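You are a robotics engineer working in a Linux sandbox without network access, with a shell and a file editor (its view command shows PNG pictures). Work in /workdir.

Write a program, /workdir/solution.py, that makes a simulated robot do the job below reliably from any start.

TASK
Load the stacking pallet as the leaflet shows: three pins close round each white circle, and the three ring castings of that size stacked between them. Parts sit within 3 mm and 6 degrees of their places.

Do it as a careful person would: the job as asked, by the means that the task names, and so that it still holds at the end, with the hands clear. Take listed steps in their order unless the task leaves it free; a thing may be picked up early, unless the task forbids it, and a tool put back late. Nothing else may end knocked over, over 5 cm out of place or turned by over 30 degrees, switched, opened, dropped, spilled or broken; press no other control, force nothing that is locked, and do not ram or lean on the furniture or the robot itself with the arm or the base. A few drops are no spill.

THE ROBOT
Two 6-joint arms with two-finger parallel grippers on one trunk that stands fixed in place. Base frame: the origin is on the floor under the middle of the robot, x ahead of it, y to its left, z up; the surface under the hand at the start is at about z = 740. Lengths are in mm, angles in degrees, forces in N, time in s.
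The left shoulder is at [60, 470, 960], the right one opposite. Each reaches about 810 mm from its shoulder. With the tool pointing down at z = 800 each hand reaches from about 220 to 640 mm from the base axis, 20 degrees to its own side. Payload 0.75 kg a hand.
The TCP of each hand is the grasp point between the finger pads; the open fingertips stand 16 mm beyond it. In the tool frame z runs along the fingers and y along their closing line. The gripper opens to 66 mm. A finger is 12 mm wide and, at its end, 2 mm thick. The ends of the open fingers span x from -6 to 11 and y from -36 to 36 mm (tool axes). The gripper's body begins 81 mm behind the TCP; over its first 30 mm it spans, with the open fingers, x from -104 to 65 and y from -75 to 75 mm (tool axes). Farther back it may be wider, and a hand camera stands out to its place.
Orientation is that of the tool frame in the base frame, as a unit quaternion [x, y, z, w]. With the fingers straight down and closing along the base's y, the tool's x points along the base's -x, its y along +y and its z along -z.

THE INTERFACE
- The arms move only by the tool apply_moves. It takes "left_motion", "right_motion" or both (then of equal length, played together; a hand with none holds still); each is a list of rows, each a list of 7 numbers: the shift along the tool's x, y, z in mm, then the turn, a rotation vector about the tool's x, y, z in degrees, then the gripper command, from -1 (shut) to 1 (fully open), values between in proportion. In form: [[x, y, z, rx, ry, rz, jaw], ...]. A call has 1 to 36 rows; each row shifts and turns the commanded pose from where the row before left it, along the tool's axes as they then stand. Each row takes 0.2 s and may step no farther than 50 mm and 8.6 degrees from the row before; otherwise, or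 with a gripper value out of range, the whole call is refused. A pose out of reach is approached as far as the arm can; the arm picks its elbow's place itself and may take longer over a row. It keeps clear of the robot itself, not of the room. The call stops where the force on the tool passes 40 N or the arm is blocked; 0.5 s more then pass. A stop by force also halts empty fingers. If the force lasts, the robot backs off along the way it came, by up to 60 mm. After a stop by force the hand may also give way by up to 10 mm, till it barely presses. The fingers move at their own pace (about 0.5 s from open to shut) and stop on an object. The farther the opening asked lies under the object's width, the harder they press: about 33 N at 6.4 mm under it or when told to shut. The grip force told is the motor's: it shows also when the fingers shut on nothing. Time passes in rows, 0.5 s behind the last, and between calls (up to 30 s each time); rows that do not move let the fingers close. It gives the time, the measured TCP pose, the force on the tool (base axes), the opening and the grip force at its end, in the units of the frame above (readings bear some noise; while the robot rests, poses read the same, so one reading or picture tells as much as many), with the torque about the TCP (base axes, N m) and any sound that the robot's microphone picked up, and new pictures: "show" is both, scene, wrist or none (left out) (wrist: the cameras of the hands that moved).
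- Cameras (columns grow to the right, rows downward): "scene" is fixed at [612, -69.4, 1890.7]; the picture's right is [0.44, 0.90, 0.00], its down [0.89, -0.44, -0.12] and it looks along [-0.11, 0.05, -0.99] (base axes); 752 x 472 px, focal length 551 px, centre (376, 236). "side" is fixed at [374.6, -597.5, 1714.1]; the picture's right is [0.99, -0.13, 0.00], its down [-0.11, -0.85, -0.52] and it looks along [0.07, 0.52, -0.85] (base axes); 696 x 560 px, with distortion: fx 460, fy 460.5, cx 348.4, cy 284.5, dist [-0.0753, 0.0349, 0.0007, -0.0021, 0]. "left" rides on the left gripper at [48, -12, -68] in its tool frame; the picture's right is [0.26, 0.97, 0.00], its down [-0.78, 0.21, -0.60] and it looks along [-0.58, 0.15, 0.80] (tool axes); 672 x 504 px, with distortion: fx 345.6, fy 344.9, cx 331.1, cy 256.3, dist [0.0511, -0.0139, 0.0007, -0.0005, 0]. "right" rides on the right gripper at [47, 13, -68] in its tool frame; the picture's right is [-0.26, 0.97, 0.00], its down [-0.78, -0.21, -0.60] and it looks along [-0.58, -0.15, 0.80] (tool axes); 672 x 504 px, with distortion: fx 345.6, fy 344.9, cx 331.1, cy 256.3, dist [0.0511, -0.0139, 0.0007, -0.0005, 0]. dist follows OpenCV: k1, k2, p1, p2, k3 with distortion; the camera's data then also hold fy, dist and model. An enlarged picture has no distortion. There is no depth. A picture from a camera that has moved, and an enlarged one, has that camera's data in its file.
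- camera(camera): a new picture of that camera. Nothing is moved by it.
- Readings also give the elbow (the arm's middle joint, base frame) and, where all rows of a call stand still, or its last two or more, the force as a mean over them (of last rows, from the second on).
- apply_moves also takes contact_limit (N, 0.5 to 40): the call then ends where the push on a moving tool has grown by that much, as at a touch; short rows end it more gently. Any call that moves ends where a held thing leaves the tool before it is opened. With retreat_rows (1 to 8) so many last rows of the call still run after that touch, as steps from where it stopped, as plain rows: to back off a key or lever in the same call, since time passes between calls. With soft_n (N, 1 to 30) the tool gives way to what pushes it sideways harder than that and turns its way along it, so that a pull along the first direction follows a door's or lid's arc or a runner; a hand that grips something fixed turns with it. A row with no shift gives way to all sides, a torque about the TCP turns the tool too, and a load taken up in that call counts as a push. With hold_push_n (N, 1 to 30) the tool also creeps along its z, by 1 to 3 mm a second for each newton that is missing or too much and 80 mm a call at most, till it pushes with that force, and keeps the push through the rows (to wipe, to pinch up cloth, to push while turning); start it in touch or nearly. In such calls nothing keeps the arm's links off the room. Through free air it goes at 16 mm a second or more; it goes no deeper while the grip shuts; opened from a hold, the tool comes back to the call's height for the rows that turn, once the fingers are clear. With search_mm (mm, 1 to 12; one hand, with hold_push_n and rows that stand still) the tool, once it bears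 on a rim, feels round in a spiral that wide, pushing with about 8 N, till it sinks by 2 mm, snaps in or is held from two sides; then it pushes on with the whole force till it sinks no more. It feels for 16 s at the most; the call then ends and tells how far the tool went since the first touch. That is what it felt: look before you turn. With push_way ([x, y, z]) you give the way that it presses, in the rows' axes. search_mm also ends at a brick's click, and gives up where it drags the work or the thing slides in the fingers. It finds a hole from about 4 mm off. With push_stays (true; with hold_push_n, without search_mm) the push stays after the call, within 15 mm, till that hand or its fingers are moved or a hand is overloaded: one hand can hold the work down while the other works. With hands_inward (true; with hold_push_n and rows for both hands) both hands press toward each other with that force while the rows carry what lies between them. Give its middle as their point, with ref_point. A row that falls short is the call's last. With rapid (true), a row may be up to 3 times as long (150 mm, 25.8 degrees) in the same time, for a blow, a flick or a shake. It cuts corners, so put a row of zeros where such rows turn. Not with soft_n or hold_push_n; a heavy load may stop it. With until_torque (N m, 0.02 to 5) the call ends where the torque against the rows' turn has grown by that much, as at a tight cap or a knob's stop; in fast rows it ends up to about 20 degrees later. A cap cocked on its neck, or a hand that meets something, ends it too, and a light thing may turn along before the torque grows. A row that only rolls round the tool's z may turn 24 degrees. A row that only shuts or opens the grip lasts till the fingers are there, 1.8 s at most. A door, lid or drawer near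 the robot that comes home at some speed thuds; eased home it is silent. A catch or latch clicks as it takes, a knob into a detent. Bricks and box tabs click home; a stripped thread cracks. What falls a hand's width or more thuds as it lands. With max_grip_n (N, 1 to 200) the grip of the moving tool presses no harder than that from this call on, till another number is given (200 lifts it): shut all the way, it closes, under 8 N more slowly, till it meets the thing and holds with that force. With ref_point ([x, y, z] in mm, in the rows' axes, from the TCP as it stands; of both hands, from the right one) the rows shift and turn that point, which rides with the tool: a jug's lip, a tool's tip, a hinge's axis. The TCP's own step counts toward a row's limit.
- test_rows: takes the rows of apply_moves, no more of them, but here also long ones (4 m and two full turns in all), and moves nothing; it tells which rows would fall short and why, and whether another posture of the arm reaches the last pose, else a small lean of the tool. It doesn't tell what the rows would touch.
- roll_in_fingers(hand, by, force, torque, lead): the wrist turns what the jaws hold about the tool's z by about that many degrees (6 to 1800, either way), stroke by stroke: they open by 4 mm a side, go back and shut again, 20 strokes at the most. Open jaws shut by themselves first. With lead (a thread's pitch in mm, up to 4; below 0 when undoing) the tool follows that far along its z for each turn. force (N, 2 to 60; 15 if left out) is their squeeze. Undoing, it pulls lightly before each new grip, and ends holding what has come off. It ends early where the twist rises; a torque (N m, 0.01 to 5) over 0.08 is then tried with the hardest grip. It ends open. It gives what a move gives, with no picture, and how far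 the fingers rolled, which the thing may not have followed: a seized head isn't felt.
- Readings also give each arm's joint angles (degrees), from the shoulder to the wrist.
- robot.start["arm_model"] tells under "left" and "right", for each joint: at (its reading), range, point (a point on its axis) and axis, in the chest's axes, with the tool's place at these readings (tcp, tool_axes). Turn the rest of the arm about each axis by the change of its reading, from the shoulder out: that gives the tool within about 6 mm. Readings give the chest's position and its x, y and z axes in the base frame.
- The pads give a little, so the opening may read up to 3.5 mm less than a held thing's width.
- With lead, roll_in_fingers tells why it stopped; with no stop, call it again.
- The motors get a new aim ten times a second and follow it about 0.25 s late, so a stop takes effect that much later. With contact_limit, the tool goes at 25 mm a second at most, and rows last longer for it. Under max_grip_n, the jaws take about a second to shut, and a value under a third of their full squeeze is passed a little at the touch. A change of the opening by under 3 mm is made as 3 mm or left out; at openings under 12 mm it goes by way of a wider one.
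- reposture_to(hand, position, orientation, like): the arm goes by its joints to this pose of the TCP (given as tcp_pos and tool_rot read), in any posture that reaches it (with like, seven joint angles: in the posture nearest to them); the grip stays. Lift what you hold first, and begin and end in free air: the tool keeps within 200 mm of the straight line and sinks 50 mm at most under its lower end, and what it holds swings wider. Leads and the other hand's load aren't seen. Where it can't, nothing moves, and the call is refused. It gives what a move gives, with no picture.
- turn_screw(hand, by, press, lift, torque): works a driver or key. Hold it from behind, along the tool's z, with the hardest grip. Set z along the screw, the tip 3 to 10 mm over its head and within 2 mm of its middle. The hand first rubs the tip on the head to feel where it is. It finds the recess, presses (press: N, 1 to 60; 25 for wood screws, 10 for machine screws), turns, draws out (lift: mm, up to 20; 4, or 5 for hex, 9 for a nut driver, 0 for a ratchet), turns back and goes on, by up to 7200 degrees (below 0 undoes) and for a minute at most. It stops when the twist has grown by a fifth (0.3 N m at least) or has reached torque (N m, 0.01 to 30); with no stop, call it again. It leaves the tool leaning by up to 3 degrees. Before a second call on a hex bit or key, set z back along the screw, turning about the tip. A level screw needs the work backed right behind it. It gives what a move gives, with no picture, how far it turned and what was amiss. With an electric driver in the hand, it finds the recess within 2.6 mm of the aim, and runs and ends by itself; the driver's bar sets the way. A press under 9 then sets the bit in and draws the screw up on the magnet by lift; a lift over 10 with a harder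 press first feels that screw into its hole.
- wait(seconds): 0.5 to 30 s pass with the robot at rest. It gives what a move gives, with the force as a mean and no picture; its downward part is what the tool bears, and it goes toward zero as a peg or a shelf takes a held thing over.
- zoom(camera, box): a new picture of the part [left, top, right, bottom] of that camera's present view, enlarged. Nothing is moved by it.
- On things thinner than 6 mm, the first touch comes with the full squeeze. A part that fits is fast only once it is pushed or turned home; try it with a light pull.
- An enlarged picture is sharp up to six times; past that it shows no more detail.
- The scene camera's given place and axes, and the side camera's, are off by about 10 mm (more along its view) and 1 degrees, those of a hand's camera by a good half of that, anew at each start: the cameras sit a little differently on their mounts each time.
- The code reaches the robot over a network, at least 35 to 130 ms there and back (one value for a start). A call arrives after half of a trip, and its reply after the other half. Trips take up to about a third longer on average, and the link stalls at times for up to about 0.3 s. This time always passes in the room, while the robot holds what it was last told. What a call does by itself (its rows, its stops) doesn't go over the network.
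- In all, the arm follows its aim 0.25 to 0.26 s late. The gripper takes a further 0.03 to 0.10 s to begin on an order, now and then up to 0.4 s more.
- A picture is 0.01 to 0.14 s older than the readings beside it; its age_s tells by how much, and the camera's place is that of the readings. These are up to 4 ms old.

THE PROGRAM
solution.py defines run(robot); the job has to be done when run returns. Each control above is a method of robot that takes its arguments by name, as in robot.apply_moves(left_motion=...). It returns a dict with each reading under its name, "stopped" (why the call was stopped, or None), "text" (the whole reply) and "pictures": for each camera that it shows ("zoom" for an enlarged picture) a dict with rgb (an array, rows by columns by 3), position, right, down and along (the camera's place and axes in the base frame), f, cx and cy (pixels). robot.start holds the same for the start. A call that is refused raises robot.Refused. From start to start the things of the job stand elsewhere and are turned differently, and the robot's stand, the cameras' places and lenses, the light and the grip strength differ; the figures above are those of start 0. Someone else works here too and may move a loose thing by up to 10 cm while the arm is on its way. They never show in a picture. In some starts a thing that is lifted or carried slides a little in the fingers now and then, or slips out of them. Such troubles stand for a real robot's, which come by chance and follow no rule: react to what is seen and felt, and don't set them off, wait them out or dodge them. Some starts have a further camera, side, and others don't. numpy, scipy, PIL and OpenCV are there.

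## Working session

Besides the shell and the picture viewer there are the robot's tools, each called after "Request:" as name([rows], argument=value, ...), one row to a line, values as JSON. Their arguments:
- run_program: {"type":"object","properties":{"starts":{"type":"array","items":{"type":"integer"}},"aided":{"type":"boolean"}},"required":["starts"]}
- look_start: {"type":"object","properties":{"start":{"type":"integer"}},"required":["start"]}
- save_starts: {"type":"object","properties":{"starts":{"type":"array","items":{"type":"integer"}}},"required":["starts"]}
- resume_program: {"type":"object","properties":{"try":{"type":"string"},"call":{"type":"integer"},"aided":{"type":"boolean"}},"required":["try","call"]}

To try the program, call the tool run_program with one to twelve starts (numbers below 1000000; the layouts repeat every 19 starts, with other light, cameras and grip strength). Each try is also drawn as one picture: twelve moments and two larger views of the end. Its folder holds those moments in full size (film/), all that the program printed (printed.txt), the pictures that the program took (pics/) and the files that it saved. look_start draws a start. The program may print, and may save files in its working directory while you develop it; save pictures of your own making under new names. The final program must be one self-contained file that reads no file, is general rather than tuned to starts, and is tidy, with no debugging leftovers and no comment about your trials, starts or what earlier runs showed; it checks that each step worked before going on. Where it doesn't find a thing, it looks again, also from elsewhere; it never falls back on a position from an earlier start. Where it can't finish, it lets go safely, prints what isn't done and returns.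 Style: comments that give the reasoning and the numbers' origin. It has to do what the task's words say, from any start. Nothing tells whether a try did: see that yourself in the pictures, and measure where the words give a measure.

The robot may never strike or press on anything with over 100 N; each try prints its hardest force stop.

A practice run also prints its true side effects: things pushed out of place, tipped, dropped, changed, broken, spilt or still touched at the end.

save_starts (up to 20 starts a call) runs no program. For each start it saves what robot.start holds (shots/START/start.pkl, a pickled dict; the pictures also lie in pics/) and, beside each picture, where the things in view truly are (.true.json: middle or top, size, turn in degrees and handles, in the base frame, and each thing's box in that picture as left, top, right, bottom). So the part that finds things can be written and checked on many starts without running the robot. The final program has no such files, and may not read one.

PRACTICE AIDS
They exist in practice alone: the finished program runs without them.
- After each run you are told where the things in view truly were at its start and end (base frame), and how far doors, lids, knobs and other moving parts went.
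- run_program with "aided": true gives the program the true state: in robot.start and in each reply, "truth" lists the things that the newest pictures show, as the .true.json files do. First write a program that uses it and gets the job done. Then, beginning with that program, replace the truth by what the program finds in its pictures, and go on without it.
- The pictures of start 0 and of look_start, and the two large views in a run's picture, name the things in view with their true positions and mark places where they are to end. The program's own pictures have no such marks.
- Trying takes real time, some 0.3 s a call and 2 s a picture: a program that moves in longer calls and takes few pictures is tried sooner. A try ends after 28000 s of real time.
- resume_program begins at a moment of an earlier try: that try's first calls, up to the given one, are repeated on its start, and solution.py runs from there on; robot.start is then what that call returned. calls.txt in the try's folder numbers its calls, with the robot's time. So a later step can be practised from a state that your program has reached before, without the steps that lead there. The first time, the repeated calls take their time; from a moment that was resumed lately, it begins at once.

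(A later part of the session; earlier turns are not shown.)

Request:
run_program(starts=[0,1])

```text
start 0: the program ran to its end; ended at 268 s after 142 calls; force stops 0; side effects: nest pin is still touched; picture: runs/013_start0/film.png
truly, at the start (base frame, mm): locating pin middle [330.0, -163.0, 781.0], turned -77.0 degrees; locating pin middle [340.0, -206.0, 781.0], turned -77.0 degrees; locating pin middle [350.0, -249.0, 781.0], turned -77.0 degrees; locating pin middle [373.0, -153.0, 781.0], turned -77.0 degrees; locating pin middle [383.0, -196.0, 781.0], turned -77.0 degrees; locating pin middle [393.0, -239.0, 781.0], turned -77.0 degrees; locating pin middle [416.0, -143.0, 781.0], turned -77.0 degrees; locating pin middle [426.0, -186.0, 781.0], turned -77.0 degrees; locating pin middle [436.0, -229.0, 781.0], turned -77.0 degrees; large ring casting middle [441.0, 275.0, 748.0], turned -93.0 degrees; large ring casting middle [592.0, 445.0, 748.0], turned 88.0 degrees; large ring casting middle [407.0, -435.0, 748.0], turned -32.0 degrees; medium ring casting middle [383.0, 384.0, 748.0], turned -121.0 degrees; medium ring casting middle [582.0, 312.0, 748.0], turned -65.0 degrees; medium ring casting middle [659.0, -397.0, 748.0], turned -22.0 degrees; small ring casting middle [709.0, 407.0, 748.0], turned -93.0 degrees
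truly, at the end (base frame, mm): locating pin middle [500.0, -44.0, 820.0], turned -19.0 degrees; locating pin middle [340.0, -206.0, 781.0], turned -77.0 degrees; locating pin middle [350.0, -249.0, 781.0], turned -77.0 degrees; locating pin middle [373.0, -153.0, 781.0], turned -77.0 degrees; locating pin middle [383.0, -196.0, 781.0], turned -77.0 degrees; locating pin middle [393.0, -239.0, 781.0], turned -77.0 degrees; locating pin middle [416.0, -143.0, 781.0], turned -77.0 degrees; locating pin middle [426.0, -186.0, 781.0], turned -77.0 degrees; locating pin middle [436.0, -229.0, 781.0], turned -77.0 degrees; large ring casting middle [441.0, 275.0, 748.0], turned -93.0 degrees; large ring casting middle [592.0, 445.0, 748.0], turned 88.0 degrees; large ring casting middle [407.0, -435.0, 748.0], turned -32.0 degrees; medium ring casting middle [383.0, 384.0, 748.0], turned -121.0 degrees; medium ring casting middle [582.0, 312.0, 748.0], turned -65.0 degrees; medium ring casting middle [659.0, -397.0, 748.0], turned -22.0 degrees; small ring casting middle [709.0, 407.0, 748.0], turned -93.0 degrees
 [ 1.4 -0.2  2.1]
  slid [-2.8 -0.5 -1.5] [ 7.2  7.1 -4.2]
  upright [-3.9 -0.1 -6. ] [-7.8 -6.8  0.7]
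  down [ -2.2  -0.2 -13.1] [-8.4 -6.5  2.7]
  held 53 0.85 [ 0.1 -3.3 -0. ] [-0.3 -0.1 -0.5]
  pallet True 300 0.88 [-0. -0.  0.] [-0.1 -0.1 -0. ]
== tilt (0, -2.5)
   settle 0.8 0.7 0.2
  at [ 3.  -1.9  0.1] [ 1.4 -0.1  1.9]
  slid [-0.6 -0.9 -2.1] [ 8.3  7.4 -4.3]
  upright [ 0.  -0.  -2.9] [-8.8 -7.1  2.6]
  down [  4.3   0.3 -11.5] [-0.1 -0.4  1.9]
  held 46 0.61 [-0.1  0.2  0. ] [ -1.5   0.  -16.9]
  pallet True 260 0.89 [ 0.  -0.   0.1] [-0.2 -0.2 -0.3]
== search (2.5, 0)
   settle 1.4 4.4 0.4
   settle 2.1 3.6 0.5
   settle 1.2 -2.1 0.2
   settle 1.5 -1.2 0.3
   settle 1.9 -0.3 0.6
   settle 0.8 -1.1 0.2
  at [  6.4  -2.8 -18. ] [ 1.9 -3.3  6.3] 19.799999999999983 ['the right tool went since the first touch: [-1.5, -7.5, -0.3]']
  held 33 0.41 [-0.  -0.3 -0. ] [ 0.2  0.  -4. ]
  pallet True 323 0.87 [0.1 0.  0. ] [0.1 0.  0.1]
== search (0, 2.5)
   settle 2.3 1.1 0.4
   settle 3.6 1.7 0.8
   settle 2.5 -1.2 0.6
   settle 1.7 -4.5 0.2
   settle 0.6 0.2 0.3
  at [  7.9  -4.2 -18.3] [4.4 0.8 6.8] 19.80000000000001 ['the right tool went since the first touch: [1.4, -9.3, -0.2]']
  held 44 0.6 [-1.1 -5.3 -0. ] [-0.7  0.3  4.1]
  pallet True 338 0.88 [-0. -0. -0.] [ 0. -0. -0.]
== search (-2.5, 0)
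   settle 2.3 1.4 0.4
   settle 0.7 -0.8 0.6
CUT right stopped in row 3 (right hand): it sank and bears again, or is held from two sides; the commanded pose is now the measured one []
  at [  1.3  -0.6 -30. ] [-1.3 -1.4  1.2] 11.0 ['the right tool went since the first touch: [-1.7, -1.6, -5.1]', 'stopped in row 3 (right hand): it sank and bears again, or is held from two sides; the commanded pose is now the measured one']
  held 56 0.84 [ 0.1 -4.8 -0.1] [-2.   0.2  5.4]
  pallet True 289 0.85 [ 0.  0. -0.] [ 0.2 -0.1 -0.2]
== search (0, -2.5)
   settle 2.1 1.9 0.2
   settle 1.3 -0.0 0.2
   settle 2.2 -4.1 0.3
   settle 1.0 0.2 0.3
   settle 3.0 1.8 0.6
   settle 1.6 2.0 0.1
CUT right stopped in row 3 (right hand): it sank and bears again, or is held from two sides; the commanded pose is now the measured one []
  at [  4.9  -0.2 -17. ] [-8.3 -8.3 -3.2] 4.900000000000034 ['the right tool went since the first touch: [-0.3, -0.4, -6.5]', 'stopped in row 3 (right hand): it sank and bears again, or is held from two sides; the commanded pose is now the measured one']
  held 47 0.6 [ 1.  3. -0.] [  1.1  -0.3 -13. ]
  pallet True 240 0.85 [0.  0.  0.1] [-0.  -0.2  0. ]

start 1: the program ran to its end; ended at 279 s after 153 calls; force stops 0; side effects: nest pin is still touched; picture: runs/013_start1/film.png
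truly, at the start (base frame, mm): locating pin middle [452.0, -223.0, 781.0], turned -82.0 degrees; locating pin middle [459.0, -267.0, 781.0], turned -82.0 degrees; locating pin middle [465.0, -310.0, 781.0], turned -82.0 degrees; locating pin middle [496.0, -217.0, 781.0], turned -82.0 degrees; locating pin middle [502.0, -261.0, 781.0], turned -82.0 degrees; locating pin middle [508.0, -304.0, 781.0], turned -82.0 degrees; locating pin middle [540.0, -211.0, 781.0], turned -82.0 degrees; locating pin middle [546.0, -254.0, 781.0], turned -82.0 degrees; locating pin middle [552.0, -298.0, 781.0], turned -82.0 degrees; large ring casting middle [436.0, 231.0, 748.0], turned -90.0 degrees; large ring casting middle [580.0, 385.0, 748.0], turned -50.0 degrees; large ring casting middle [464.0, -443.0, 748.0], turned -102.0 degrees; medium ring casting middle [329.0, 381.0, 748.0], turned -76.0 degrees; medium ring casting middle [546.0, 243.0, 748.0], turned -38.0 degrees; medium ring casting middle [650.0, -405.0, 748.0], turned -37.0 degrees; small ring casting middle [751.0, 392.0, 748.0], turned -85.0 degrees
truly, at the end (base frame, mm): locating pin middle [496.0, -44.0, 830.0], turned -13.0 degrees; locating pin middle [459.0, -267.0, 781.0], turned -82.0 degrees; locating pin middle [465.0, -310.0, 781.0], turned -82.0 degrees; locating pin middle [496.0, -217.0, 781.0], turned -82.0 degrees; locating pin middle [502.0, -261.0, 781.0], turned -82.0 degrees; locating pin middle [508.0, -304.0, 781.0], turned -82.0 degrees; locating pin middle [539.0, -211.0, 781.0], turned -82.0 degrees; locating pin middle [546.0, -254.0, 781.0], turned -82.0 degrees; locating pin middle [552.0, -298.0, 781.0], turned -82.0 degrees; large ring casting middle [436.0, 231.0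, 748.0], turned -90.0 degrees; large ring casting middle [580.0, 385.0, 748.0], turned -50.0 degrees; large ring casting middle [464.0, -443.0, 748.0], turned -102.0 degrees; medium ring casting middle [329.0, 381.0, 748.0], turned -76.0 degrees; medium ring casting middle [546.0, 243.0, 748.0], turned -38.0 degrees; medium ring casting middle [650.0, -405.0, 748.0], turned -37.0 degrees; small ring casting middle [751.0, 392.0, 748.0], turned -85.0 degrees
 0.5
   settle 2.1 2.7 0.5
   settle 0.4 -0.2 0.2
  at [ 2.2 -3.2 -5.8] [0.9 0.3 1.7]
  slid [ -4.4  -3.8 -11.1] [ 6.1  5.7 -3.5]
  upright [-1.9 -4.3 -9.9] [-6.8 -7.3  0.8]
  down [  0.5  -4.4 -13.9] [-4.4 -4.6  3.6]
  held 30 0.38 [ -1.2 -11.4  -0. ] [ -5.2   0.3 -11.6]
  pallet True 290 0.79 [ 0.  0. -0.] [-0.1  0.  -0.1]
== search (2.5, 0)
   settle 0.3 4.3 0.1
   settle 2.1 2.6 0.6
   settle 0.9 -0.4 0.1
CUT right stopped in row 3 (right hand): it sank and bears again, or is held from two sides; the commanded pose is now the measured one []
  at [  4.1   0.1 -28.4] [2.9 3.2 2.6] 4.5 ['the right tool went since the first touch: [-0.1, 0.5, -12.9]', 'stopped in row 3 (right hand): it sank and bears again, or is held from two sides; the commanded pose is now the measured one']
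  held 24 0.29 [ 1.1 -7.6 -0. ] [ -5.   -0.2 -13.4]
  pallet True 290 0.8 [0. 0. 0.] [-0.1  0.1  0.1]
== search (0, 2.5)
   settle 1.1 2.2 0.4
   settle 1.8 -2.6 0.2
   settle 1.1 1.2 0.3
   settle 2.7 1.8 0.5
   settle 1.6 -1.1 0.2
   settle 1.8 -1.3 0.2
CUT right stopped in row 3 (right hand): it sank and bears again, or is held from two sides; the commanded pose is now the measured one []
  at [  6.9  -0.  -24.1] [2.4 3.3 3.6] 10.200000000000017 ['the right tool went since the first touch: [3.4, 0.1, -10.2]', 'stopped in row 3 (right hand): it sank and bears again, or is held from two sides; the commanded pose is now the measured one']
  held 29 0.36 [-1.  -7.8 -0. ] [ -5.4   0.2 -12.2]
  pallet True 289 0.81 [-0.  0.  0.] [ 0.2 -0.  -0.1]
== search (-2.5, 0)
   settle 3.0 -4.7 0.5
   settle 1.2 -1.1 0.4
   settle 2.0 1.3 0.3
   settle 1.1 1.8 0.3
   settle 0.8 -0.4 0.4
  at [  5.2   0.3 -30. ] [6.2 2.4 3.6] 20.599999999999994 ['the right tool went since the first touch: [-0.6, 0.8, -0.9]']
  held 26 0.36 [ -0.4 -12.7  -0. ] [-4.6  0.2 -9.6]
  pallet True 290 0.79 [-0.  -0.1  0. ] [-0.1 -0.2 -0.1]
== search (0, -2.5)
   settle 1.6 1.5 0.4
   settle 1.3 -0.4 0.2
   settle 0.1 -0.2 0.2
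CUT right stopped in row 3 (right hand): it sank and bears again, or is held from two sides; the commanded pose is now the measured one []
  at [  4.1  -0.1 -30.2] [-1.6 -0.7  1.9] 19.400000000000034 ['the right tool went since the first touch: [-5.5, 0.0, -16.2]', 'stopped in row 3 (right hand): it sank and bears again, or is held from two sides; the commanded pose is now the measured one']
  held 24 0.32 [ 0.2 -7.8 -0. ] [ -5.2   0.1 -10.7]
  pallet True 289 0.79 [-0.   0.  -0.1] [-0.1  0.1  0.1]
```

```bash
cd /workdir && wc -l *.py && cat runs/013_start0/printed.txt && echo ======== && cat runs/013_start1/printed.txt
```

```text
   278 arm.py
    33 arm0.py
    49 dev.py
    16 devhook.py
    45 exp.py
   288 job.py
   121 plan.py
  1365 solution.py
    22 t1.py
    27 t2.py
     9 t3.py
    25 t4.py
   617 vis.py
  2895 total
first right 0.99 305 0.89
pick pin Site(kind='block', at=2) right tilt 24 Stance(cost=np.float64(0.13398172992561114), heading=np.float64(-0.25504518259108433), drop=np.float64(0.0))
  block 70 1.0 [-0.1  0.1 -0. ] [ 6.2 -1.7 -0.1]
  block 54 0.98 [-0.1  0.  -0. ] [ 0.1  0.  -0.1]
   settle 1.4 -0.9 0.6
   settle 1.3 -0.8 0.2
   settle 0.9 -0.2 0.3
  closed 12.7 32.8 [-0.7  0.2 -0.3] [3.4 4.4 0.7]
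  lifted 12.7 [-0.2 -0.1 -4.4]
  held 55 0.87 [-0.7  0.1  0. ] [ 0.7 -0.  -1. ]
  held 60 0.95 [ 0.1 -0.2 -0. ] [-0.1 -0.  -0.2]
  pallet True 413 0.91 [-0.1  0.1  0.1] [-0.3 -0.1  0. ]
  held 45 0.69 [ 1.  -2.2 -0. ] [-1.3 -0.1 -2.7]
  pallet True 312 0.88 [-0.1 -0.  -0. ] [-0.5  0.3 -0.1]
== plain (0, 0)
   settle 1.9 -1.4 0.0
   settle 0.6 -1.4 0.4
  at [ 1.8  3.  -3.7] [-0.2  0.5  1.9]
  down [ 6.2  3.6 -4. ] [-6.6 -5.9  8.9]
  held 55 0.86 [-0.4  5.8 -0. ] [2.1 0.1 2.7]
  pallet True 280 0.88 [ 0.  0. -0.] [0.1 0.1 0.2]
== plain (0, 0)
   settle 2.0 1.6 0.3
   settle 1.1 -0.9 0.1
   settle 1.1 0.4 0.3
   settle 1.6 0.1 0.5
   settle 1.9 1.4 0.5
   settle 1.2 1.1 0.3
  at [ 1.   0.6 -2.7] [0.5 0.6 2.5]
  down [  1.3   0.  -14.5] [1.5 1.3 1.9]
  held 50 0.78 [ 0.3 -1.4  0. ] [-0.1 -0.2 -0.1]
  pallet True 329 0.9 [-0.1 -0.  -0.1] [ 0.1  0.2 -0.2]
== plain (0, 0)
   settle 1.5 5.7 0.5
   settle 0.4 -0.6 0.1
  at [ 1.1  0.3 -6.2] [ 1.2 -0.1  2.2]
  down [  1.   -0.  -15.8] [ 0.6 -0.7  0.7]
  held 56 0.88 [-0.1 -0.3  0. ] [-0.2  0.1  0. ]
  pallet True 298 0.89 [ 0. -0.  0.] [-0.1 -0.1  0.2]
== plain (0, 0)
   settle 2.8 4.1 0.3
   settle 1.3 -1.0 0.4
   settle 1.6 0.0 0.3
   settle 2.2 3.2 0.3
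   settle 0.9 0.3 0.3
   settle 0.7 -0.7 0.5
  at [ 0.9 -0.4 -3.1] [-1.4 -2.7  2.6]
  down [  0.8  -0.1 -15.5] [-2.1 -1.4  0.8]
  held 58 0.91 [-0.  -0.6  0. ] [-0.2  0.   0. ]
  pallet True 307 0.9 [ 0.  0. -0.] [ 0.1 -0.  -0. ]
== plain (0, 0)
   settle 2.1 5.4 0.5
   settle 2.2 1.7 0.5
   settle 1.0 0.1 0.3
   settle 1.3 -2.0 0.4
   settle 0.1 -1.9 0.1
   settle 2.5 -2.9 0.6
  at [ 2.5 -0.3 -0.1] [0.1 0.3 1.9]
  held 59 0.92 [-0.1 -0.4  0. ] [-0.3  0.   0.1]
  pallet True 323 0.89 [ 0. -0.  0.] [-0.1  0.  -0.2]
== plain (0, 0)
   settle 1.6 7.1 0.5
   settle 1.3 -1.0 0.3
   settle 1.4 -1.1 0.4
   settle 1.8 0.0 0.4
   settle 0.6 -0.4 0.1
  at [ 0.9 -0.5 -2.9] [ 1.1 -0.1  1.2]
  down [  1.4  -0.5 -15.2] [-0.2 -1.6  2.3]
  held 58 0.91 [ 0.2 -0.3  0. ] [ 0.1 -0.1 -0.1]
  pallet True 308 0.9 [-0.1 -0.  -0. ] [0.1 0.  0.1]
== tilt (2.5, 0)
   settle 2.3 2.7 0.4
   settle 1.8 0.4 0.3
   settle 0.8 0.9 0.4
  at [6.7 1.  0.3] [-1.5 -2.1  3.8]
  slid [ 2.1 -0.  -2.5] [ 4.8  4.2 -1.8]
  upright [ 1.   0.3 -7. ] [-7.7 -7.5  0.7]
  down [  1.3   0.  -16. ] [ 0.  -0.2  1.9]
  held 53 0.83 [-0.2 -0.1  0. ] [-0.1  0.1 -0. ]
  pallet True 312 0.89 [-0.  0. -0.] [-0.1 -0.  -0. ]
== tilt (0, 2.5)
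   settle 0.5 1.9 0.4
  at [3.5 4.9 1.1] [-1.1 -1.6  3.9]
  slid [2.7 3.8 1. ] [ 5.3  5.3 -1.3]
  upright [ 3.3  5.4 -1. ] [-5.4 -5.3  3.3]
  held 57 0.89 [-0.  -0.7  0. ] [-0.8  0.1  0.3]
  pallet True 341 0.9 [0. 0. 0.] [0.2 0.1 0.1]
== tilt (-2.5, 0)
   settle 0.5 -0.2 0.2
  at [ 1.1 -0.3 -0.6] [ 1.4 -0.2  2.1]
  slid [-2.8 -0.5 -1.5] [ 7.2  7.1 -4.2]
  upright [-3.9 -0.1 -6. ] [-7.8 -6.8  0.7]
  down [ -2.2  -0.2 -13.1] [-8.4 -6.5  2.7]
  held 53 0.85 [ 0.1 -3.3 -0. ] [-0.3 -0.1 -0.5]
  pallet True 300 0.88 [-0. -0.  0.] [-0.1 -0.1 -0. ]
== tilt (0, -2.5)
   settle 0.8 0.7 0.2
  at [ 3.  -1.9  0.1] [ 1.4 -0.1  1.9]
  slid [-0.6 -0.9 -2.1] [ 8.3  7.4 -4.3]
  upright [ 0.  -0.  -2.9] [-8.8 -7.1  2.6]
  down [  4.3   0.3 -11.5] [-0.1 -0.4  1.9]
  held 46 0.61 [-0.1  0.2  0. ] [ -1.5   0.  -16.9]
  pallet True 260 0.89 [ 0.  -0.   0.1] [-0.2 -0.2 -0.3]
== search (2.5, 0)
   settle 1.4 4.4 0.4
   settle 2.1 3.6 0.5
   settle 1.2 -2.1 0.2
   settle 1.5 -1.2 0.3
   settle 1.9 -0.3 0.6
   settle 0.8 -1.1 0.2
  at [  6.4  -2.8 -18. ] [ 1.9 -3.3  6.3] 19.799999999999983 ['the right tool went since the first touch: [-1.5, -7.5, -0.3]']
  held 33 0.41 [-0.  -0.3 -0. ] [ 0.2  0.  -4. ]
  pallet True 323 0.87 [0.1 0.  0. ] [0.1 0.  0.1]
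== search (0, 2.5)
   settle 2.3 1.1 0.4
   settle 3.6 1.7 0.8
   settle 2.5 -1.2 0.6
   settle 1.7 -4.5 0.2
   settle 0.6 0.2 0.3
  at [  7.9  -4.2 -18.3] [4.4 0.8 6.8] 19.80000000000001 ['the right tool went since the first touch: [1.4, -9.3, -0.2]']
  held 44 0.6 [-1.1 -5.3 -0. ] [-0.7  0.3  4.1]
  pallet True 338 0.88 [-0. -0. -0.] [ 0. -0. -0.]
== search (-2.5, 0)
   settle 2.3 1.4 0.4
   settle 0.7 -0.8 0.6
CUT right stopped in row 3 (right hand): it sank and bears again, or is held from two sides; the commanded pose is now the measured one []
  at [  1.3  -0.6 -30. ] [-1.3 -1.4  1.2] 11.0 ['the right tool went since the first touch: [-1.7, -1.6, -5.1]', 'stopped in row 3 (right hand): it sank and bears again, or is held from two sides; the commanded pose is now the measured one']
  held 56 0.84 [ 0.1 -4.8 -0.1] [-2.   0.2  5.4]
  pallet True 289 0.85 [ 0.  0. -0.] [ 0.2 -0.1 -0.2]
== search (0, -2.5)
   settle 2.1 1.9 0.2
   settle 1.3 -0.0 0.2
   settle 2.2 -4.1 0.3
   settle 1.0 0.2 0.3
   settle 3.0 1.8 0.6
   settle 1.6 2.0 0.1
CUT right stopped in row 3 (right hand): it sank and bears again, or is held from two sides; the commanded pose is now the measured one []
  at [  4.9  -0.2 -17. ] [-8.3 -8.3 -3.2] 4.900000000000034 ['the right tool went since the first touch: [-0.3, -0.4, -6.5]', 'stopped in row 3 (right hand): it sank and bears again, or is held from two sides; the commanded pose is now the measured one']
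  held 47 0.6 [ 1.  3. -0.] [  1.1  -0.3 -13. ]
  pallet True 240 0.85 [0.  0.  0.1] [-0.  -0.2  0. ]
========
first right 0.97 329 0.81
pick pin Site(kind='block', at=2) right tilt 24 Stance(cost=np.float64(0.08236855031032601), heading=np.float64(-0.353729960980226), drop=np.float64(0.0))
  block 66 0.99 [ 0.   0.  -0.7] [2.7 0.3 0. ]
  block 61 1.0 [ 0.  0. -0.] [0. 0. 0.]
   settle 0.9 -1.4 0.5
  closed 12.7 32.6 [0.1 0.1 0.2] [-1.2 -1.2  2. ]
  lifted 12.7 [ 0.1  0.5 -4.4]
  held 37 0.61 [-0.  -0.3  0. ] [  1.9  -0.1 -12.5]
  held 22 0.28 [ 0.7 -8.4 -0. ] [ -3.6  -0.  -11.9]
  pallet True 366 0.8 [ 0.  -0.   0.1] [0.5 0.3 0. ]
  held 28 0.33 [  0.  -11.8  -0. ] [ -5.1   0.3 -15.4]
  pallet True 290 0.81 [-0.  -0.1 -0. ] [-0.6 -0.3  0.1]
== plain (0, 0)
   settle 2.7 -3.1 0.8
   settle 0.6 -1.9 0.3
   settle 1.8 -0.3 0.3
   settle 1.8 -0.7 0.5
   settle 1.6 1.4 0.3
   settle 1.1 0.8 0.2
  at [ 1.1 -0.8 -3.7] [0.5 0.1 2. ]
  down [  3.1   0.4 -11.7] [1.6 1.4 2. ]
  held 25 0.3 [ -0.5 -12.8   0. ] [ -6.    0.4 -13.4]
  pallet True 286 0.79 [-0. -0.  0.] [0.  0.1 0.1]
== plain (0, 0)
   settle 3.1 6.8 0.6
   settle 1.2 0.2 0.4
   settle 1.6 -2.1 0.3
   settle 1.5 0.6 0.4
   settle 0.6 -0.2 0.2
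  at [-0.2 -1.5 -4.8] [1.4 1.8 1. ]
  down [  1.9  -1.4 -14.7] [-1.6 -0.8  2.2]
  held 30 0.38 [ -0.5 -10.9  -0. ] [ -4.4   0.2 -13.1]
  pallet True 287 0.8 [ 0.  0. -0.] [ 0.1 -0.2  0. ]
== plain (0, 0)
   settle 1.9 4.7 0.3
   settle 3.4 4.6 0.7
   settle 2.0 -1.4 0.4
   settle 1.6 -1.5 0.6
   settle 2.0 -1.6 0.1
   settle 1.6 0.4 0.6
  at [ 0.8 -0.7 -5.1] [1.5 2.7 1.7]
  down [  1.9   0.4 -15.5] [0.9 0.  1.5]
  held 30 0.37 [ -0.2 -11.8  -0. ] [ -5.3   0.4 -13.9]
  pallet True 290 0.81 [-0. -0. -0.] [0.  0.2 0.1]
== plain (0, 0)
   settle 0.5 2.6 0.2
   settle 2.2 2.8 0.4
   settle 2.0 -2.3 0.3
   settle 1.6 -0.2 0.2
   settle 0.4 0.5 0.4
  at [ 2.5 -0.4 -3.9] [-0.8  0.3  2.2]
  down [  4.1  -0.2 -14. ] [ 0.1 -0.1  3. ]
  held 32 0.39 [ -0.5 -12.4  -0. ] [ -5.9   0.3 -13.9]
  pallet True 281 0.78 [ 0.  0. -0.] [-0.1 -0.2 -0. ]
== plain (0, 0)
   settle 2.6 1.9 0.4
   settle 1.2 2.0 0.0
   settle 0.7 0.7 0.2
  at [ 2.   1.4 -6.2] [-1.1 -0.7  1.5]
  down [  3.4   1.  -15. ] [-0.3 -0.4  4.3]
  held 26 0.34 [-0.6 -0.8 -0. ] [ -1.   -0.  -14.6]
  pallet True 277 0.77 [-0. -0. -0.] [-0.  -0.  -0.2]
== plain (0, 0)
   settle 3.0 3.1 0.5
   settle 1.7 0.1 0.5
   settle 1.1 -0.5 0.4
   settle 2.7 0.6 0.6
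   settle 2.5 0.5 0.7
   settle 0.9 -0.9 0.3
  at [-1.9 -0.6 -3.9] [-1.  -1.4  0.7]
  down [ -1.2  -0.1 -13.9] [-2.8 -1.2  4.1]
  held 34 0.43 [-1.5 -8.4 -0. ] [ -4.4   0.4 -13.9]
  pallet True 282 0.81 [0. 0. 0.] [0.2 0.1 0.2]
== tilt (2.5, 0)
   settle 2.5 2.4 0.4
   settle 3.3 1.8 0.2
   settle 1.5 1.0 0.4
   settle 0.9 -0.3 0.6
  at [ 4.1 -0.5 -5.3] [-3.3 -2.3  2.1]
  slid [-1.5  0.1 -9.2] [ 5.9  6.3 -3.8]
  upright [ 2.6 -0.3 -6.7] [-5.8 -7.8  0.6]
  down [  3.5   0.5 -15. ] [0.9 0.4 1.7]
  held 28 0.35 [-0.4 -9.8 -0. ] [ -5.2   0.3 -13.3]
  pallet True 288 0.8 [-0. -0.  0.] [-0.1 -0.  -0.1]
== tilt (0, 2.5)
   settle 1.3 -0.1 0.1
   settle 2.0 -0.3 0.3
   settle 0.4 0.6 0.2
  at [ 3.7  3.4 -1.5] [-2.5 -2.6  1.3]
  slid [-2.9  4.1 -5.9] [ 5.5  6.2 -3.7]
  upright [ 0.7  2.4 -5.2] [-6.9 -6.6 -1.2]
  down [  2.    1.1 -13.5] [-4.7 -3.6  1.1]
  held 36 0.46 [ 0.  -1.4 -0. ] [ -1.5  -0.2 -15.5]
  pallet True 290 0.8 [ 0. -0.  0.] [-0.2 -0.1 -0. ]
== tilt (-2.5, 0)
   settle 3.5 4.5 0.5
   settle 0.8 2.7 0.5
   settle 1.1 2.2 0.5
  at [-1.9 -0.5 -7.4] [1.5 1.7 0.6]
  slid [ -8.5  -0.8 -12. ] [ 4.7  6.1 -3.7]
  upright [ -3.7  -0.7 -10.2] [-5.7 -5.8  0.1]
  down [ -0.1  -0.6 -14.1] [-5.3 -3.9  5.3]
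  held 30 0.37 [ 0.6 -8.2 -0. ] [ -4.6   0.1 -14.7]
  pallet True 275 0.79 [-0.   0.1 -0.1] [0.3 0.2 0.1]
== tilt (0, -2.5)
   settle 3.2 -0.5 0.5
   settle 2.2 0.3 0.4
   settle 2.0 2.6 0.5
   settle 2.1 2.7 0.5
   settle 0.4 -0.2 0.2
  at [ 2.2 -3.2 -5.8] [0.9 0.3 1.7]
  slid [ -4.4  -3.8 -11.1] [ 6.1  5.7 -3.5]
  upright [-1.9 -4.3 -9.9] [-6.8 -7.3  0.8]
  down [  0.5  -4.4 -13.9] [-4.4 -4.6  3.6]
  held 30 0.38 [ -1.2 -11.4  -0. ] [ -5.2   0.3 -11.6]
  pallet True 290 0.79 [ 0.  0. -0.] [-0.1  0.  -0.1]
== search (2.5, 0)
   settle 0.3 4.3 0.1
   settle 2.1 2.6 0.6
   settle 0.9 -0.4 0.1
CUT right stopped in row 3 (right hand): it sank and bears again, or is held from two sides; the commanded pose is now the measured one []
  at [  4.1   0.1 -28.4] [2.9 3.2 2.6] 4.5 ['the right tool went since the first touch: [-0.1, 0.5, -12.9]', 'stopped in row 3 (right hand): it sank and bears again, or is held from two sides; the commanded pose is now the measured one']
  held 24 0.29 [ 1.1 -7.6 -0. ] [ -5.   -0.2 -13.4]
  pallet True 290 0.8 [0. 0. 0.] [-0.1  0.1  0.1]
== search (0, 2.5)
   settle 1.1 2.2 0.4
   settle 1.8 -2.6 0.2
   settle 1.1 1.2 0.3
   settle 2.7 1.8 0.5
   settle 1.6 -1.1 0.2
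   settle 1.8 -1.3 0.2
CUT right stopped in row 3 (right hand): it sank and bears again, or is held from two sides; the commanded pose is now the measured one []
  at [  6.9  -0.  -24.1] [2.4 3.3 3.6] 10.200000000000017 ['the right tool went since the first touch: [3.4, 0.1, -10.2]', 'stopped in row 3 (right hand): it sank and bears again, or is held from two sides; the commanded pose is now the measured one']
  held 29 0.36 [-1.  -7.8 -0. ] [ -5.4   0.2 -12.2]
  pallet True 289 0.81 [-0.  0.  0.] [ 0.2 -0.  -0.1]
== search (-2.5, 0)
   settle 3.0 -4.7 0.5
   settle 1.2 -1.1 0.4
   settle 2.0 1.3 0.3
   settle 1.1 1.8 0.3
   settle 0.8 -0.4 0.4
  at [  5.2   0.3 -30. ] [6.2 2.4 3.6] 20.599999999999994 ['the right tool went since the first touch: [-0.6, 0.8, -0.9]']
  held 26 0.36 [ -0.4 -12.7  -0. ] [-4.6  0.2 -9.6]
  pallet True 290 0.79 [-0.  -0.1  0. ] [-0.1 -0.2 -0.1]
== search (0, -2.5)
   settle 1.6 1.5 0.4
   settle 1.3 -0.4 0.2
   settle 0.1 -0.2 0.2
CUT right stopped in row 3 (right hand): it sank and bears again, or is held from two sides; the commanded pose is now the measured one []
  at [  4.1  -0.1 -30.2] [-1.6 -0.7  1.9] 19.400000000000034 ['the right tool went since the first touch: [-5.5, 0.0, -16.2]', 'stopped in row 3 (right hand): it sank and bears again, or is held from two sides; the commanded pose is now the measured one']
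  held 24 0.32 [ 0.2 -7.8 -0. ] [ -5.2   0.1 -10.7]
  pallet True 289 0.79 [-0.   0.  -0.1] [-0.1  0.1  0.1]
```

```bash
cd /workdir && cat arm.py
```

```text
# ----------------------------------------------------------------------------
# An arm: soft joints with friction, and readings that are a little off.
# ----------------------------------------------------------------------------

class Trouble(Exception):
    """A step did not work; the message says what was seen or felt."""


MAX_OPENING = 66.0
PARK_RADIUS, PARK_Z = 220.0, 1040.0
SAFE_Z = TABLE_Z + PALLET_H + PIN_ABOVE + 22  # the pins' tops, and room for an unchecked reading


def tool_axes(heading, tilt):
    """Fingers down, leaning `tilt` toward `heading`; the closing line stays level, the camera trails."""
    return rot(Z * heading) @ rot(Y * (np.pi - tilt))


class Arm:
    def __init__(self, robot, name):
        self.robot, self.name = robot, name
        model = robot.start["arm_model"][name]
        points = np.array(model["point"])
        self.shoulder = points[1] + robot.start["chest position"]
        self.outward = np.sign(self.shoulder[1])
        self.links = norm(np.diff([points[1], points[3], points[5], model["tcp"]], axis=0))
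        self.hull = hull_of(hand_points(MAX_OPENING, -self.outward))
        self.take_readings(robot.start)
        # The shoulder's reading counts from the upper arm's main tube, not from the line to the elbow.
        self.shoulder_limit = np.radians(model["range"][1][1] - model["at"][1]) + self.joints(self.read)[1]

        self.jaw = MAX_OPENING
        self.part, self.hold = None, None  # the kind of part in the fingers, and the tool's pose in its frame
        self.eye = inv(Picture(robot.start["pictures"][name]).pose) @ self.read  # tool to camera

        # Rows are relative to the commanded pose, which isn't told, so it is tracked here.
        self.aim = None
        self.trim = np.zeros(6)  # what each joint's lead turned out to need beyond the expected
        self.side = np.zeros(6)  # which way each joint last moved, -1 to 1

        # A Kalman filter learns from every picture how the true pose differs from the read one (see error_terms).
        sigma = np.r_[np.radians([2.5] * 6 + [1.5] * 4 + [2.0] * 3), np.diag(spread(1.0, 8.0)) ** 0.5,
                      np.diag(spread(0.7, 3.0)) ** 0.5, np.diag(spread(0.3, 1.0)) ** 0.5]
        self.error, self.error_covariance = np.zeros(len(sigma)), np.diag(sigma ** 2)
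        self.last_seen = self.read

    def take_readings(self, reply):
        self.read = pose(Rotation.from_quat(reply[self.name + "_tool_rot"]).as_matrix(), reply[self.name + "_tcp_pos"])
        self.opening = reply[self.name + "_opening"]
        self.force = np.array(reply[self.name + "_contact_force"])

    @property
    def load(self):
        return 0.0 if self.part is None else self.part.mass

    # -- Kinematics: waist, shoulder, elbow, and a wrist whose three axes meet.

    def joints(self, T):
        """The joint angles for a pose, or for an array of poses."""
        upper, fore, hand = self.links
        w = T[..., :3, 3] - T[..., :3, 2] * hand - self.shoulder
        d = np.minimum(norm(w), upper + fore - 0.01)
        line = np.arctan2(norm(w[..., :2]), w[..., 2])
        a = line - np.arccos((upper ** 2 + d * d - fore ** 2) / (2 * upper * d))
        b = line + np.arccos((fore ** 2 + d * d - upper ** 2) / (2 * fore * d))
        waist = np.arctan2(w[..., 1], w[..., 0])
        side = np.stack([-np.sin(waist), np.cos(waist), 0 * waist], -1)
        along = np.stack([np.sin(b) * np.cos(waist), np.sin(b) * np.sin(waist), np.cos(b)], -1)
        R = np.stack([np.cross(side, along), side, along], -2) @ T[..., :3, :3]
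        return np.stack([waist, a, b - a, np.arctan2(R[..., 1, 2], R[..., 0, 2]), np.arccos(np.clip(R[..., 2, 2], -1, 1)),
                         np.arctan2(R[..., 2, 1], -R[..., 2, 0])], -1)

    def chain(self, q):
        """The tool's pose, and the turn and shift (base axes, at the TCP) that each joint gives it."""
        T, axes, points = shift(self.shoulder), [], []
        for angle, axis, length in zip(q, (Z, Y, Y, Z, Y, Z), (0, *self.links[:2], 0, 0, self.links[2])):
            axes.append(T[:3, :3] @ axis)
            points.append(T[:3, 3])
            T = T @ pose(rot(axis * angle), 0) @ shift(Z * length)
        return T, np.vstack([np.transpose(axes), np.cross(axes, T[:3, 3] - np.array(points)).T])

    def strain(self, T):
        """0 for an easy pose, 1 at the end of what the arm can still move well in."""
        _, shoulder, elbow, forearm, wrist, hand = np.degrees(self.joints(T)).T
        return np.max([0 * elbow, (55 - elbow) / 30, 1 + (shoulder - np.degrees(self.shoulder_limit) + 3) / 10,
                       (elbow - 135) / 15, (40 - wrist) / 22, (wrist - 105) / 15, (abs(forearm) - 60) / 55,
                       (abs(hand) - 100) / 45], axis=0).T

    # -- Read and true poses

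    def error_terms(self, T):
        """What may part the true pose from the read one, as columns of turn and shift at the TCP.

        An offset of each joint; the give of the pitch joints under the arm's weight and under a load;
        the place of the arm's base; that of the tool on the wrist; and a local remainder.
        """
        q = self.joints(T)
        J = self.chain(q)[1]
        upper, fore, hand = np.sin(q[1]), np.sin(q[1] + q[2]), np.hypot(T[0, 2], T[1, 2])
        weight = J[:, [1, 1, 2, 4]] * [upper, fore, fore, hand]
        load = J[:, [1, 2, 4]] * [upper + fore, fore, hand] * self.load / 2
        return np.hstack([J, weight, load, adjoint(shift(self.shoulder - T[:3, 3])), adjoint(pose(T[:3, :3], 0)), np.eye(6)])

    def to_true(self, T):
        e = self.error_terms(T) @ self.error
        return pose(rot(e[:3]) @ T[:3, :3], T[:3, 3] + e[3:])

    def to_read(self, T):
        guess = T
        for _ in range(3):
            e = self.error_terms(guess) @ self.error
            guess = pose(rot(-e[:3]) @ T[:3, :3], T[:3, 3] - e[3:])
        return guess

    @property
    def tool(self):
        return self.to_true(self.read)

    @property
    def camera(self):
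        return self.tool @ inv(self.eye)

    def doubt(self, part):
        """How unsure the camera's pose is, as the covariance of the part's pose in its own frame."""
        # The remainder drifts as the arm moves: about 1 mm and 0.3 degrees over a hand's width.
        moved = difference(self.last_seen, self.read)
        way = min(norm(moved[3:]) / 100 + norm(moved[:3]) / 0.5, 3.0)
        self.error_covariance[-6:, -6:] += spread(0.3, 1.0) * (way + 0.02)
        self.last_seen = self.read
        H = self.error_terms(self.read)
        return carried(inv(part) @ shift(self.tool[:3, 3]), H @ self.error_covariance @ H.T)

    def learn(self, part, fit, part_doubt=0.0):
        """Take in that the part, whose pose is known to within part_doubt, was seen at fit.pose."""
        seen, expected = part @ inv(fit.pose) @ self.eye, self.tool
        surprise = np.r_[rotvec(seen[:3, :3] @ expected[:3, :3].T), seen[:3, 3] - expected[:3, 3]]
        # The readings' own steps are 0.1 degrees and 0.1 mm.
        noise = carried(shift(-expected[:3, 3]) @ part, fit.covariance + part_doubt) + spread(0.1, 0.15)
        H, P = self.error_terms(self.read), self.error_covariance
        gain = P @ H.T @ np.linalg.inv(H @ P @ H.T + noise)
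        self.error, self.error_covariance = self.error + gain @ surprise, P - gain @ H @ P

    def look(self, hidden=True):
        reply = self.robot.camera(camera=self.name)
        pic = Picture(reply["pictures"][self.name])
        if hidden:
            hide_fingers(pic, self.eye, self.opening)
        return pic

    # -- Moving

    def lead(self, q):
        """By how much the command must differ from the joints' place, for weight and for friction (measured).

        The friction is taken at three quarters of its size: falling short is soon mended, overshooting swings on.
        """
        upper, fore, hand = np.sin(q[1]), np.sin(q[1] + q[2]), np.sin(q[1] + q[2] + q[4])
        own = np.array([0, 0.5 + 1.1 * upper, 0.55 * fore, 0, 0, 0])
        extra = np.array([0, 0.64 * (upper + fore) + 0.42 * hand, 0.74 * fore + 0.5 * hand, 0, 3.0 * hand, 0])
        friction = np.array([0.22, 0.33 + 0.33 * abs(upper), 0.27, 0.08, 0.0, 0.1])
        return np.radians(friction * self.side - own - extra * self.load) + self.trim

    def send(self, rows, **options):
        """Play rows; False if the call was cut short."""
        command = 2 * self.jaw / MAX_OPENING - 1
        for k in range(0, len(rows), 36):
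            motion = [[*map(float, row), command] for row in rows[k:k + 36]]
            reply = self.robot.apply_moves(**{self.name + "_motion": motion}, **options)
            self.take_readings(reply)
            self.reply = reply  # DEV
            if reply["stopped"] or "short" in reply["text"]:
                print("CUT", self.name, reply["stopped"], [l for l in reply["text"].split("\n") if "short" in l])  # DEV
                return False
        return True

    def reposture(self, T):
        """Go to a read pose by an absolute command, after which the commanded pose is known."""
        q = self.joints(T)
        self.trim = np.zeros(6)
        aim = self.chain(q + self.lead(q))[0]
        reply = self.robot.reposture_to(hand=self.name, position=aim[:3, 3].tolist(),
                                        orientation=Rotation.from_matrix(aim[:3, :3]).as_quat().tolist())
        self.take_readings(reply)
        self.aim = aim
        self.retrim()

    def retrim(self):
        q = self.joints(self.read)
        self.trim = self.trim + wrap(self.joints(self.aim) - q) - self.lead(q)

    def follow(self, path, free=True, rest=1):
        """Lead the tool through these read poses, one a row. Returns False if the move was cut short.

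        free: nothing is touched at the end, so what is missing there belongs to the next move's lead.
        """
        before = self.joints(self.read)
        rows = []
        for T in path:
            q = self.joints(T)
            self.side = np.clip(self.side + wrap(q - before) / np.radians(0.15), -1, 1)
            before, aim = q, self.chain(q + self.lead(q))[0]
            whole = difference(self.aim, aim)
            for left in range(int(max(norm(whole[3:]) / 49, np.degrees(norm(whole[:3])) / 8.3)) + 1, 0, -1):
                # Tiny rows drift; in whole tenths the robot plays exactly what is tracked here.
                step = difference(self.aim, aim) / left
                rows.append(np.round(np.r_[step[3:], np.degrees(step[:3])], 1))
                self.aim = self.aim @ pose(rot(np.radians(rows[-1][3:])), rows[-1][:3])
        whole = self.send(rows + [np.zeros(6)] * rest)
        if not whole:
            # After a stop the command is set back to about where the tool is.
            q = self.joints(self.read)
            self.aim = self.chain(q + self.lead(q))[0]
        elif free:
            self.retrim()
        return whole

    def line(self, T, speed=15.0, **options):
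        """Straight to a true pose, at about `speed` mm a row, easing out so that the joints don't coast on."""
        start, goal = self.read, self.to_read(T)
        step = difference(start, goal)
        n = int(max(norm(step[3:]), norm(step[:3]) * 300) / speed * 1.3) + 1
        return self.follow([start @ twist(step * np.sin(np.pi / 2 * k / n)) for k in range(1, n + 1)], **options)

    def miss(self, T, point=(0, 0, 0)):
        """How far a point of the tool is from where it would be at T: across, up, and the turn in degrees."""
        tool = self.tool
        d = apply(tool, point) - apply(T, point)
        return norm(d[:2]), d[2], np.degrees(norm(difference(tool, T)[:3]))

    def settle(self, T, within=0.7, point=(0, 0, 0), speed=15.0):
        """Go to a true pose in free air and correct until the point is `within` mm of its place across."""
        for _ in range(6):
            if not self.line(T, speed):
                raise Trouble("the %s arm was stopped on its way" % self.name)
            across, up, turn = self.miss(T, point)
            print("   settle %.1f %.1f %.1f" % (across, up, turn))  # DEV
            if across < within and abs(up) < 2 * within and turn < 0.5 + within / 2:
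                break

    def grip(self, opening):
        self.jaw = opening
        self.send([np.zeros(6)])

    def lowest(self, T):
        """The height of the lowest point of the hand and of what it holds."""
        points = self.hull if self.part is None else np.vstack([self.hull, apply(inv(self.hold), self.part.hull)])
        return apply(T, points)[:, 2].min()

    def raised(self, T):
        return shift(Z * max(SAFE_Z - self.lowest(T), 0)) @ T

    def backed(self, T):
        """Drawn back along the fingers to above the pins, so that the camera has the place in view."""
        return T @ shift(Z * max(SAFE_Z - self.lowest(T), 0) / T[2, 2])

    def travel(self, T):
        """To a true pose: straight up to above the pins, over by the joints, and straight down."""
        corners = [self.read] + [self.to_read(U) for U in (self.raised(self.tool), self.raised(T), T)]
        floor = min(self.lowest(corners[1]), self.lowest(corners[2]))
        path = []
        for leg, (A, B) in enumerate(zip(corners, corners[1:])):
            a, b, step = self.joints(A), self.joints(B), difference(A, B)
            rows = max(norm(step[3:]) / 30, np.degrees(np.abs(b - a).max()) / 5)
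            n = int(rows * 1.3) + 2 if rows > 0.05 else 0
            for share in (1 - np.cos(np.pi * np.arange(1, n + 1) / max(n, 1))) / 2:
                U = self.chain(a + (b - a) * share)[0] if leg == 1 else A @ twist(step * share)
                path.append(shift(Z * max(floor - self.lowest(U), 0)) @ U if leg == 1 else U)
        if path and not self.follow(path):
            raise Trouble("the %s arm was stopped on its way" % self.name)

    def park(self):
        """Folded and swung 60 degrees outward: clear of the other arm, and of the scene camera's view of the mat."""
        bearing = self.outward * 60
        place = self.shoulder * [1, 1, 0] + around(PARK_RADIUS, bearing) + Z * PARK_Z
        if norm(self.read[:3, 3] - place) > 30:
            self.travel(self.to_true(pose(tool_axes(np.radians(bearing), 0), place)))
```

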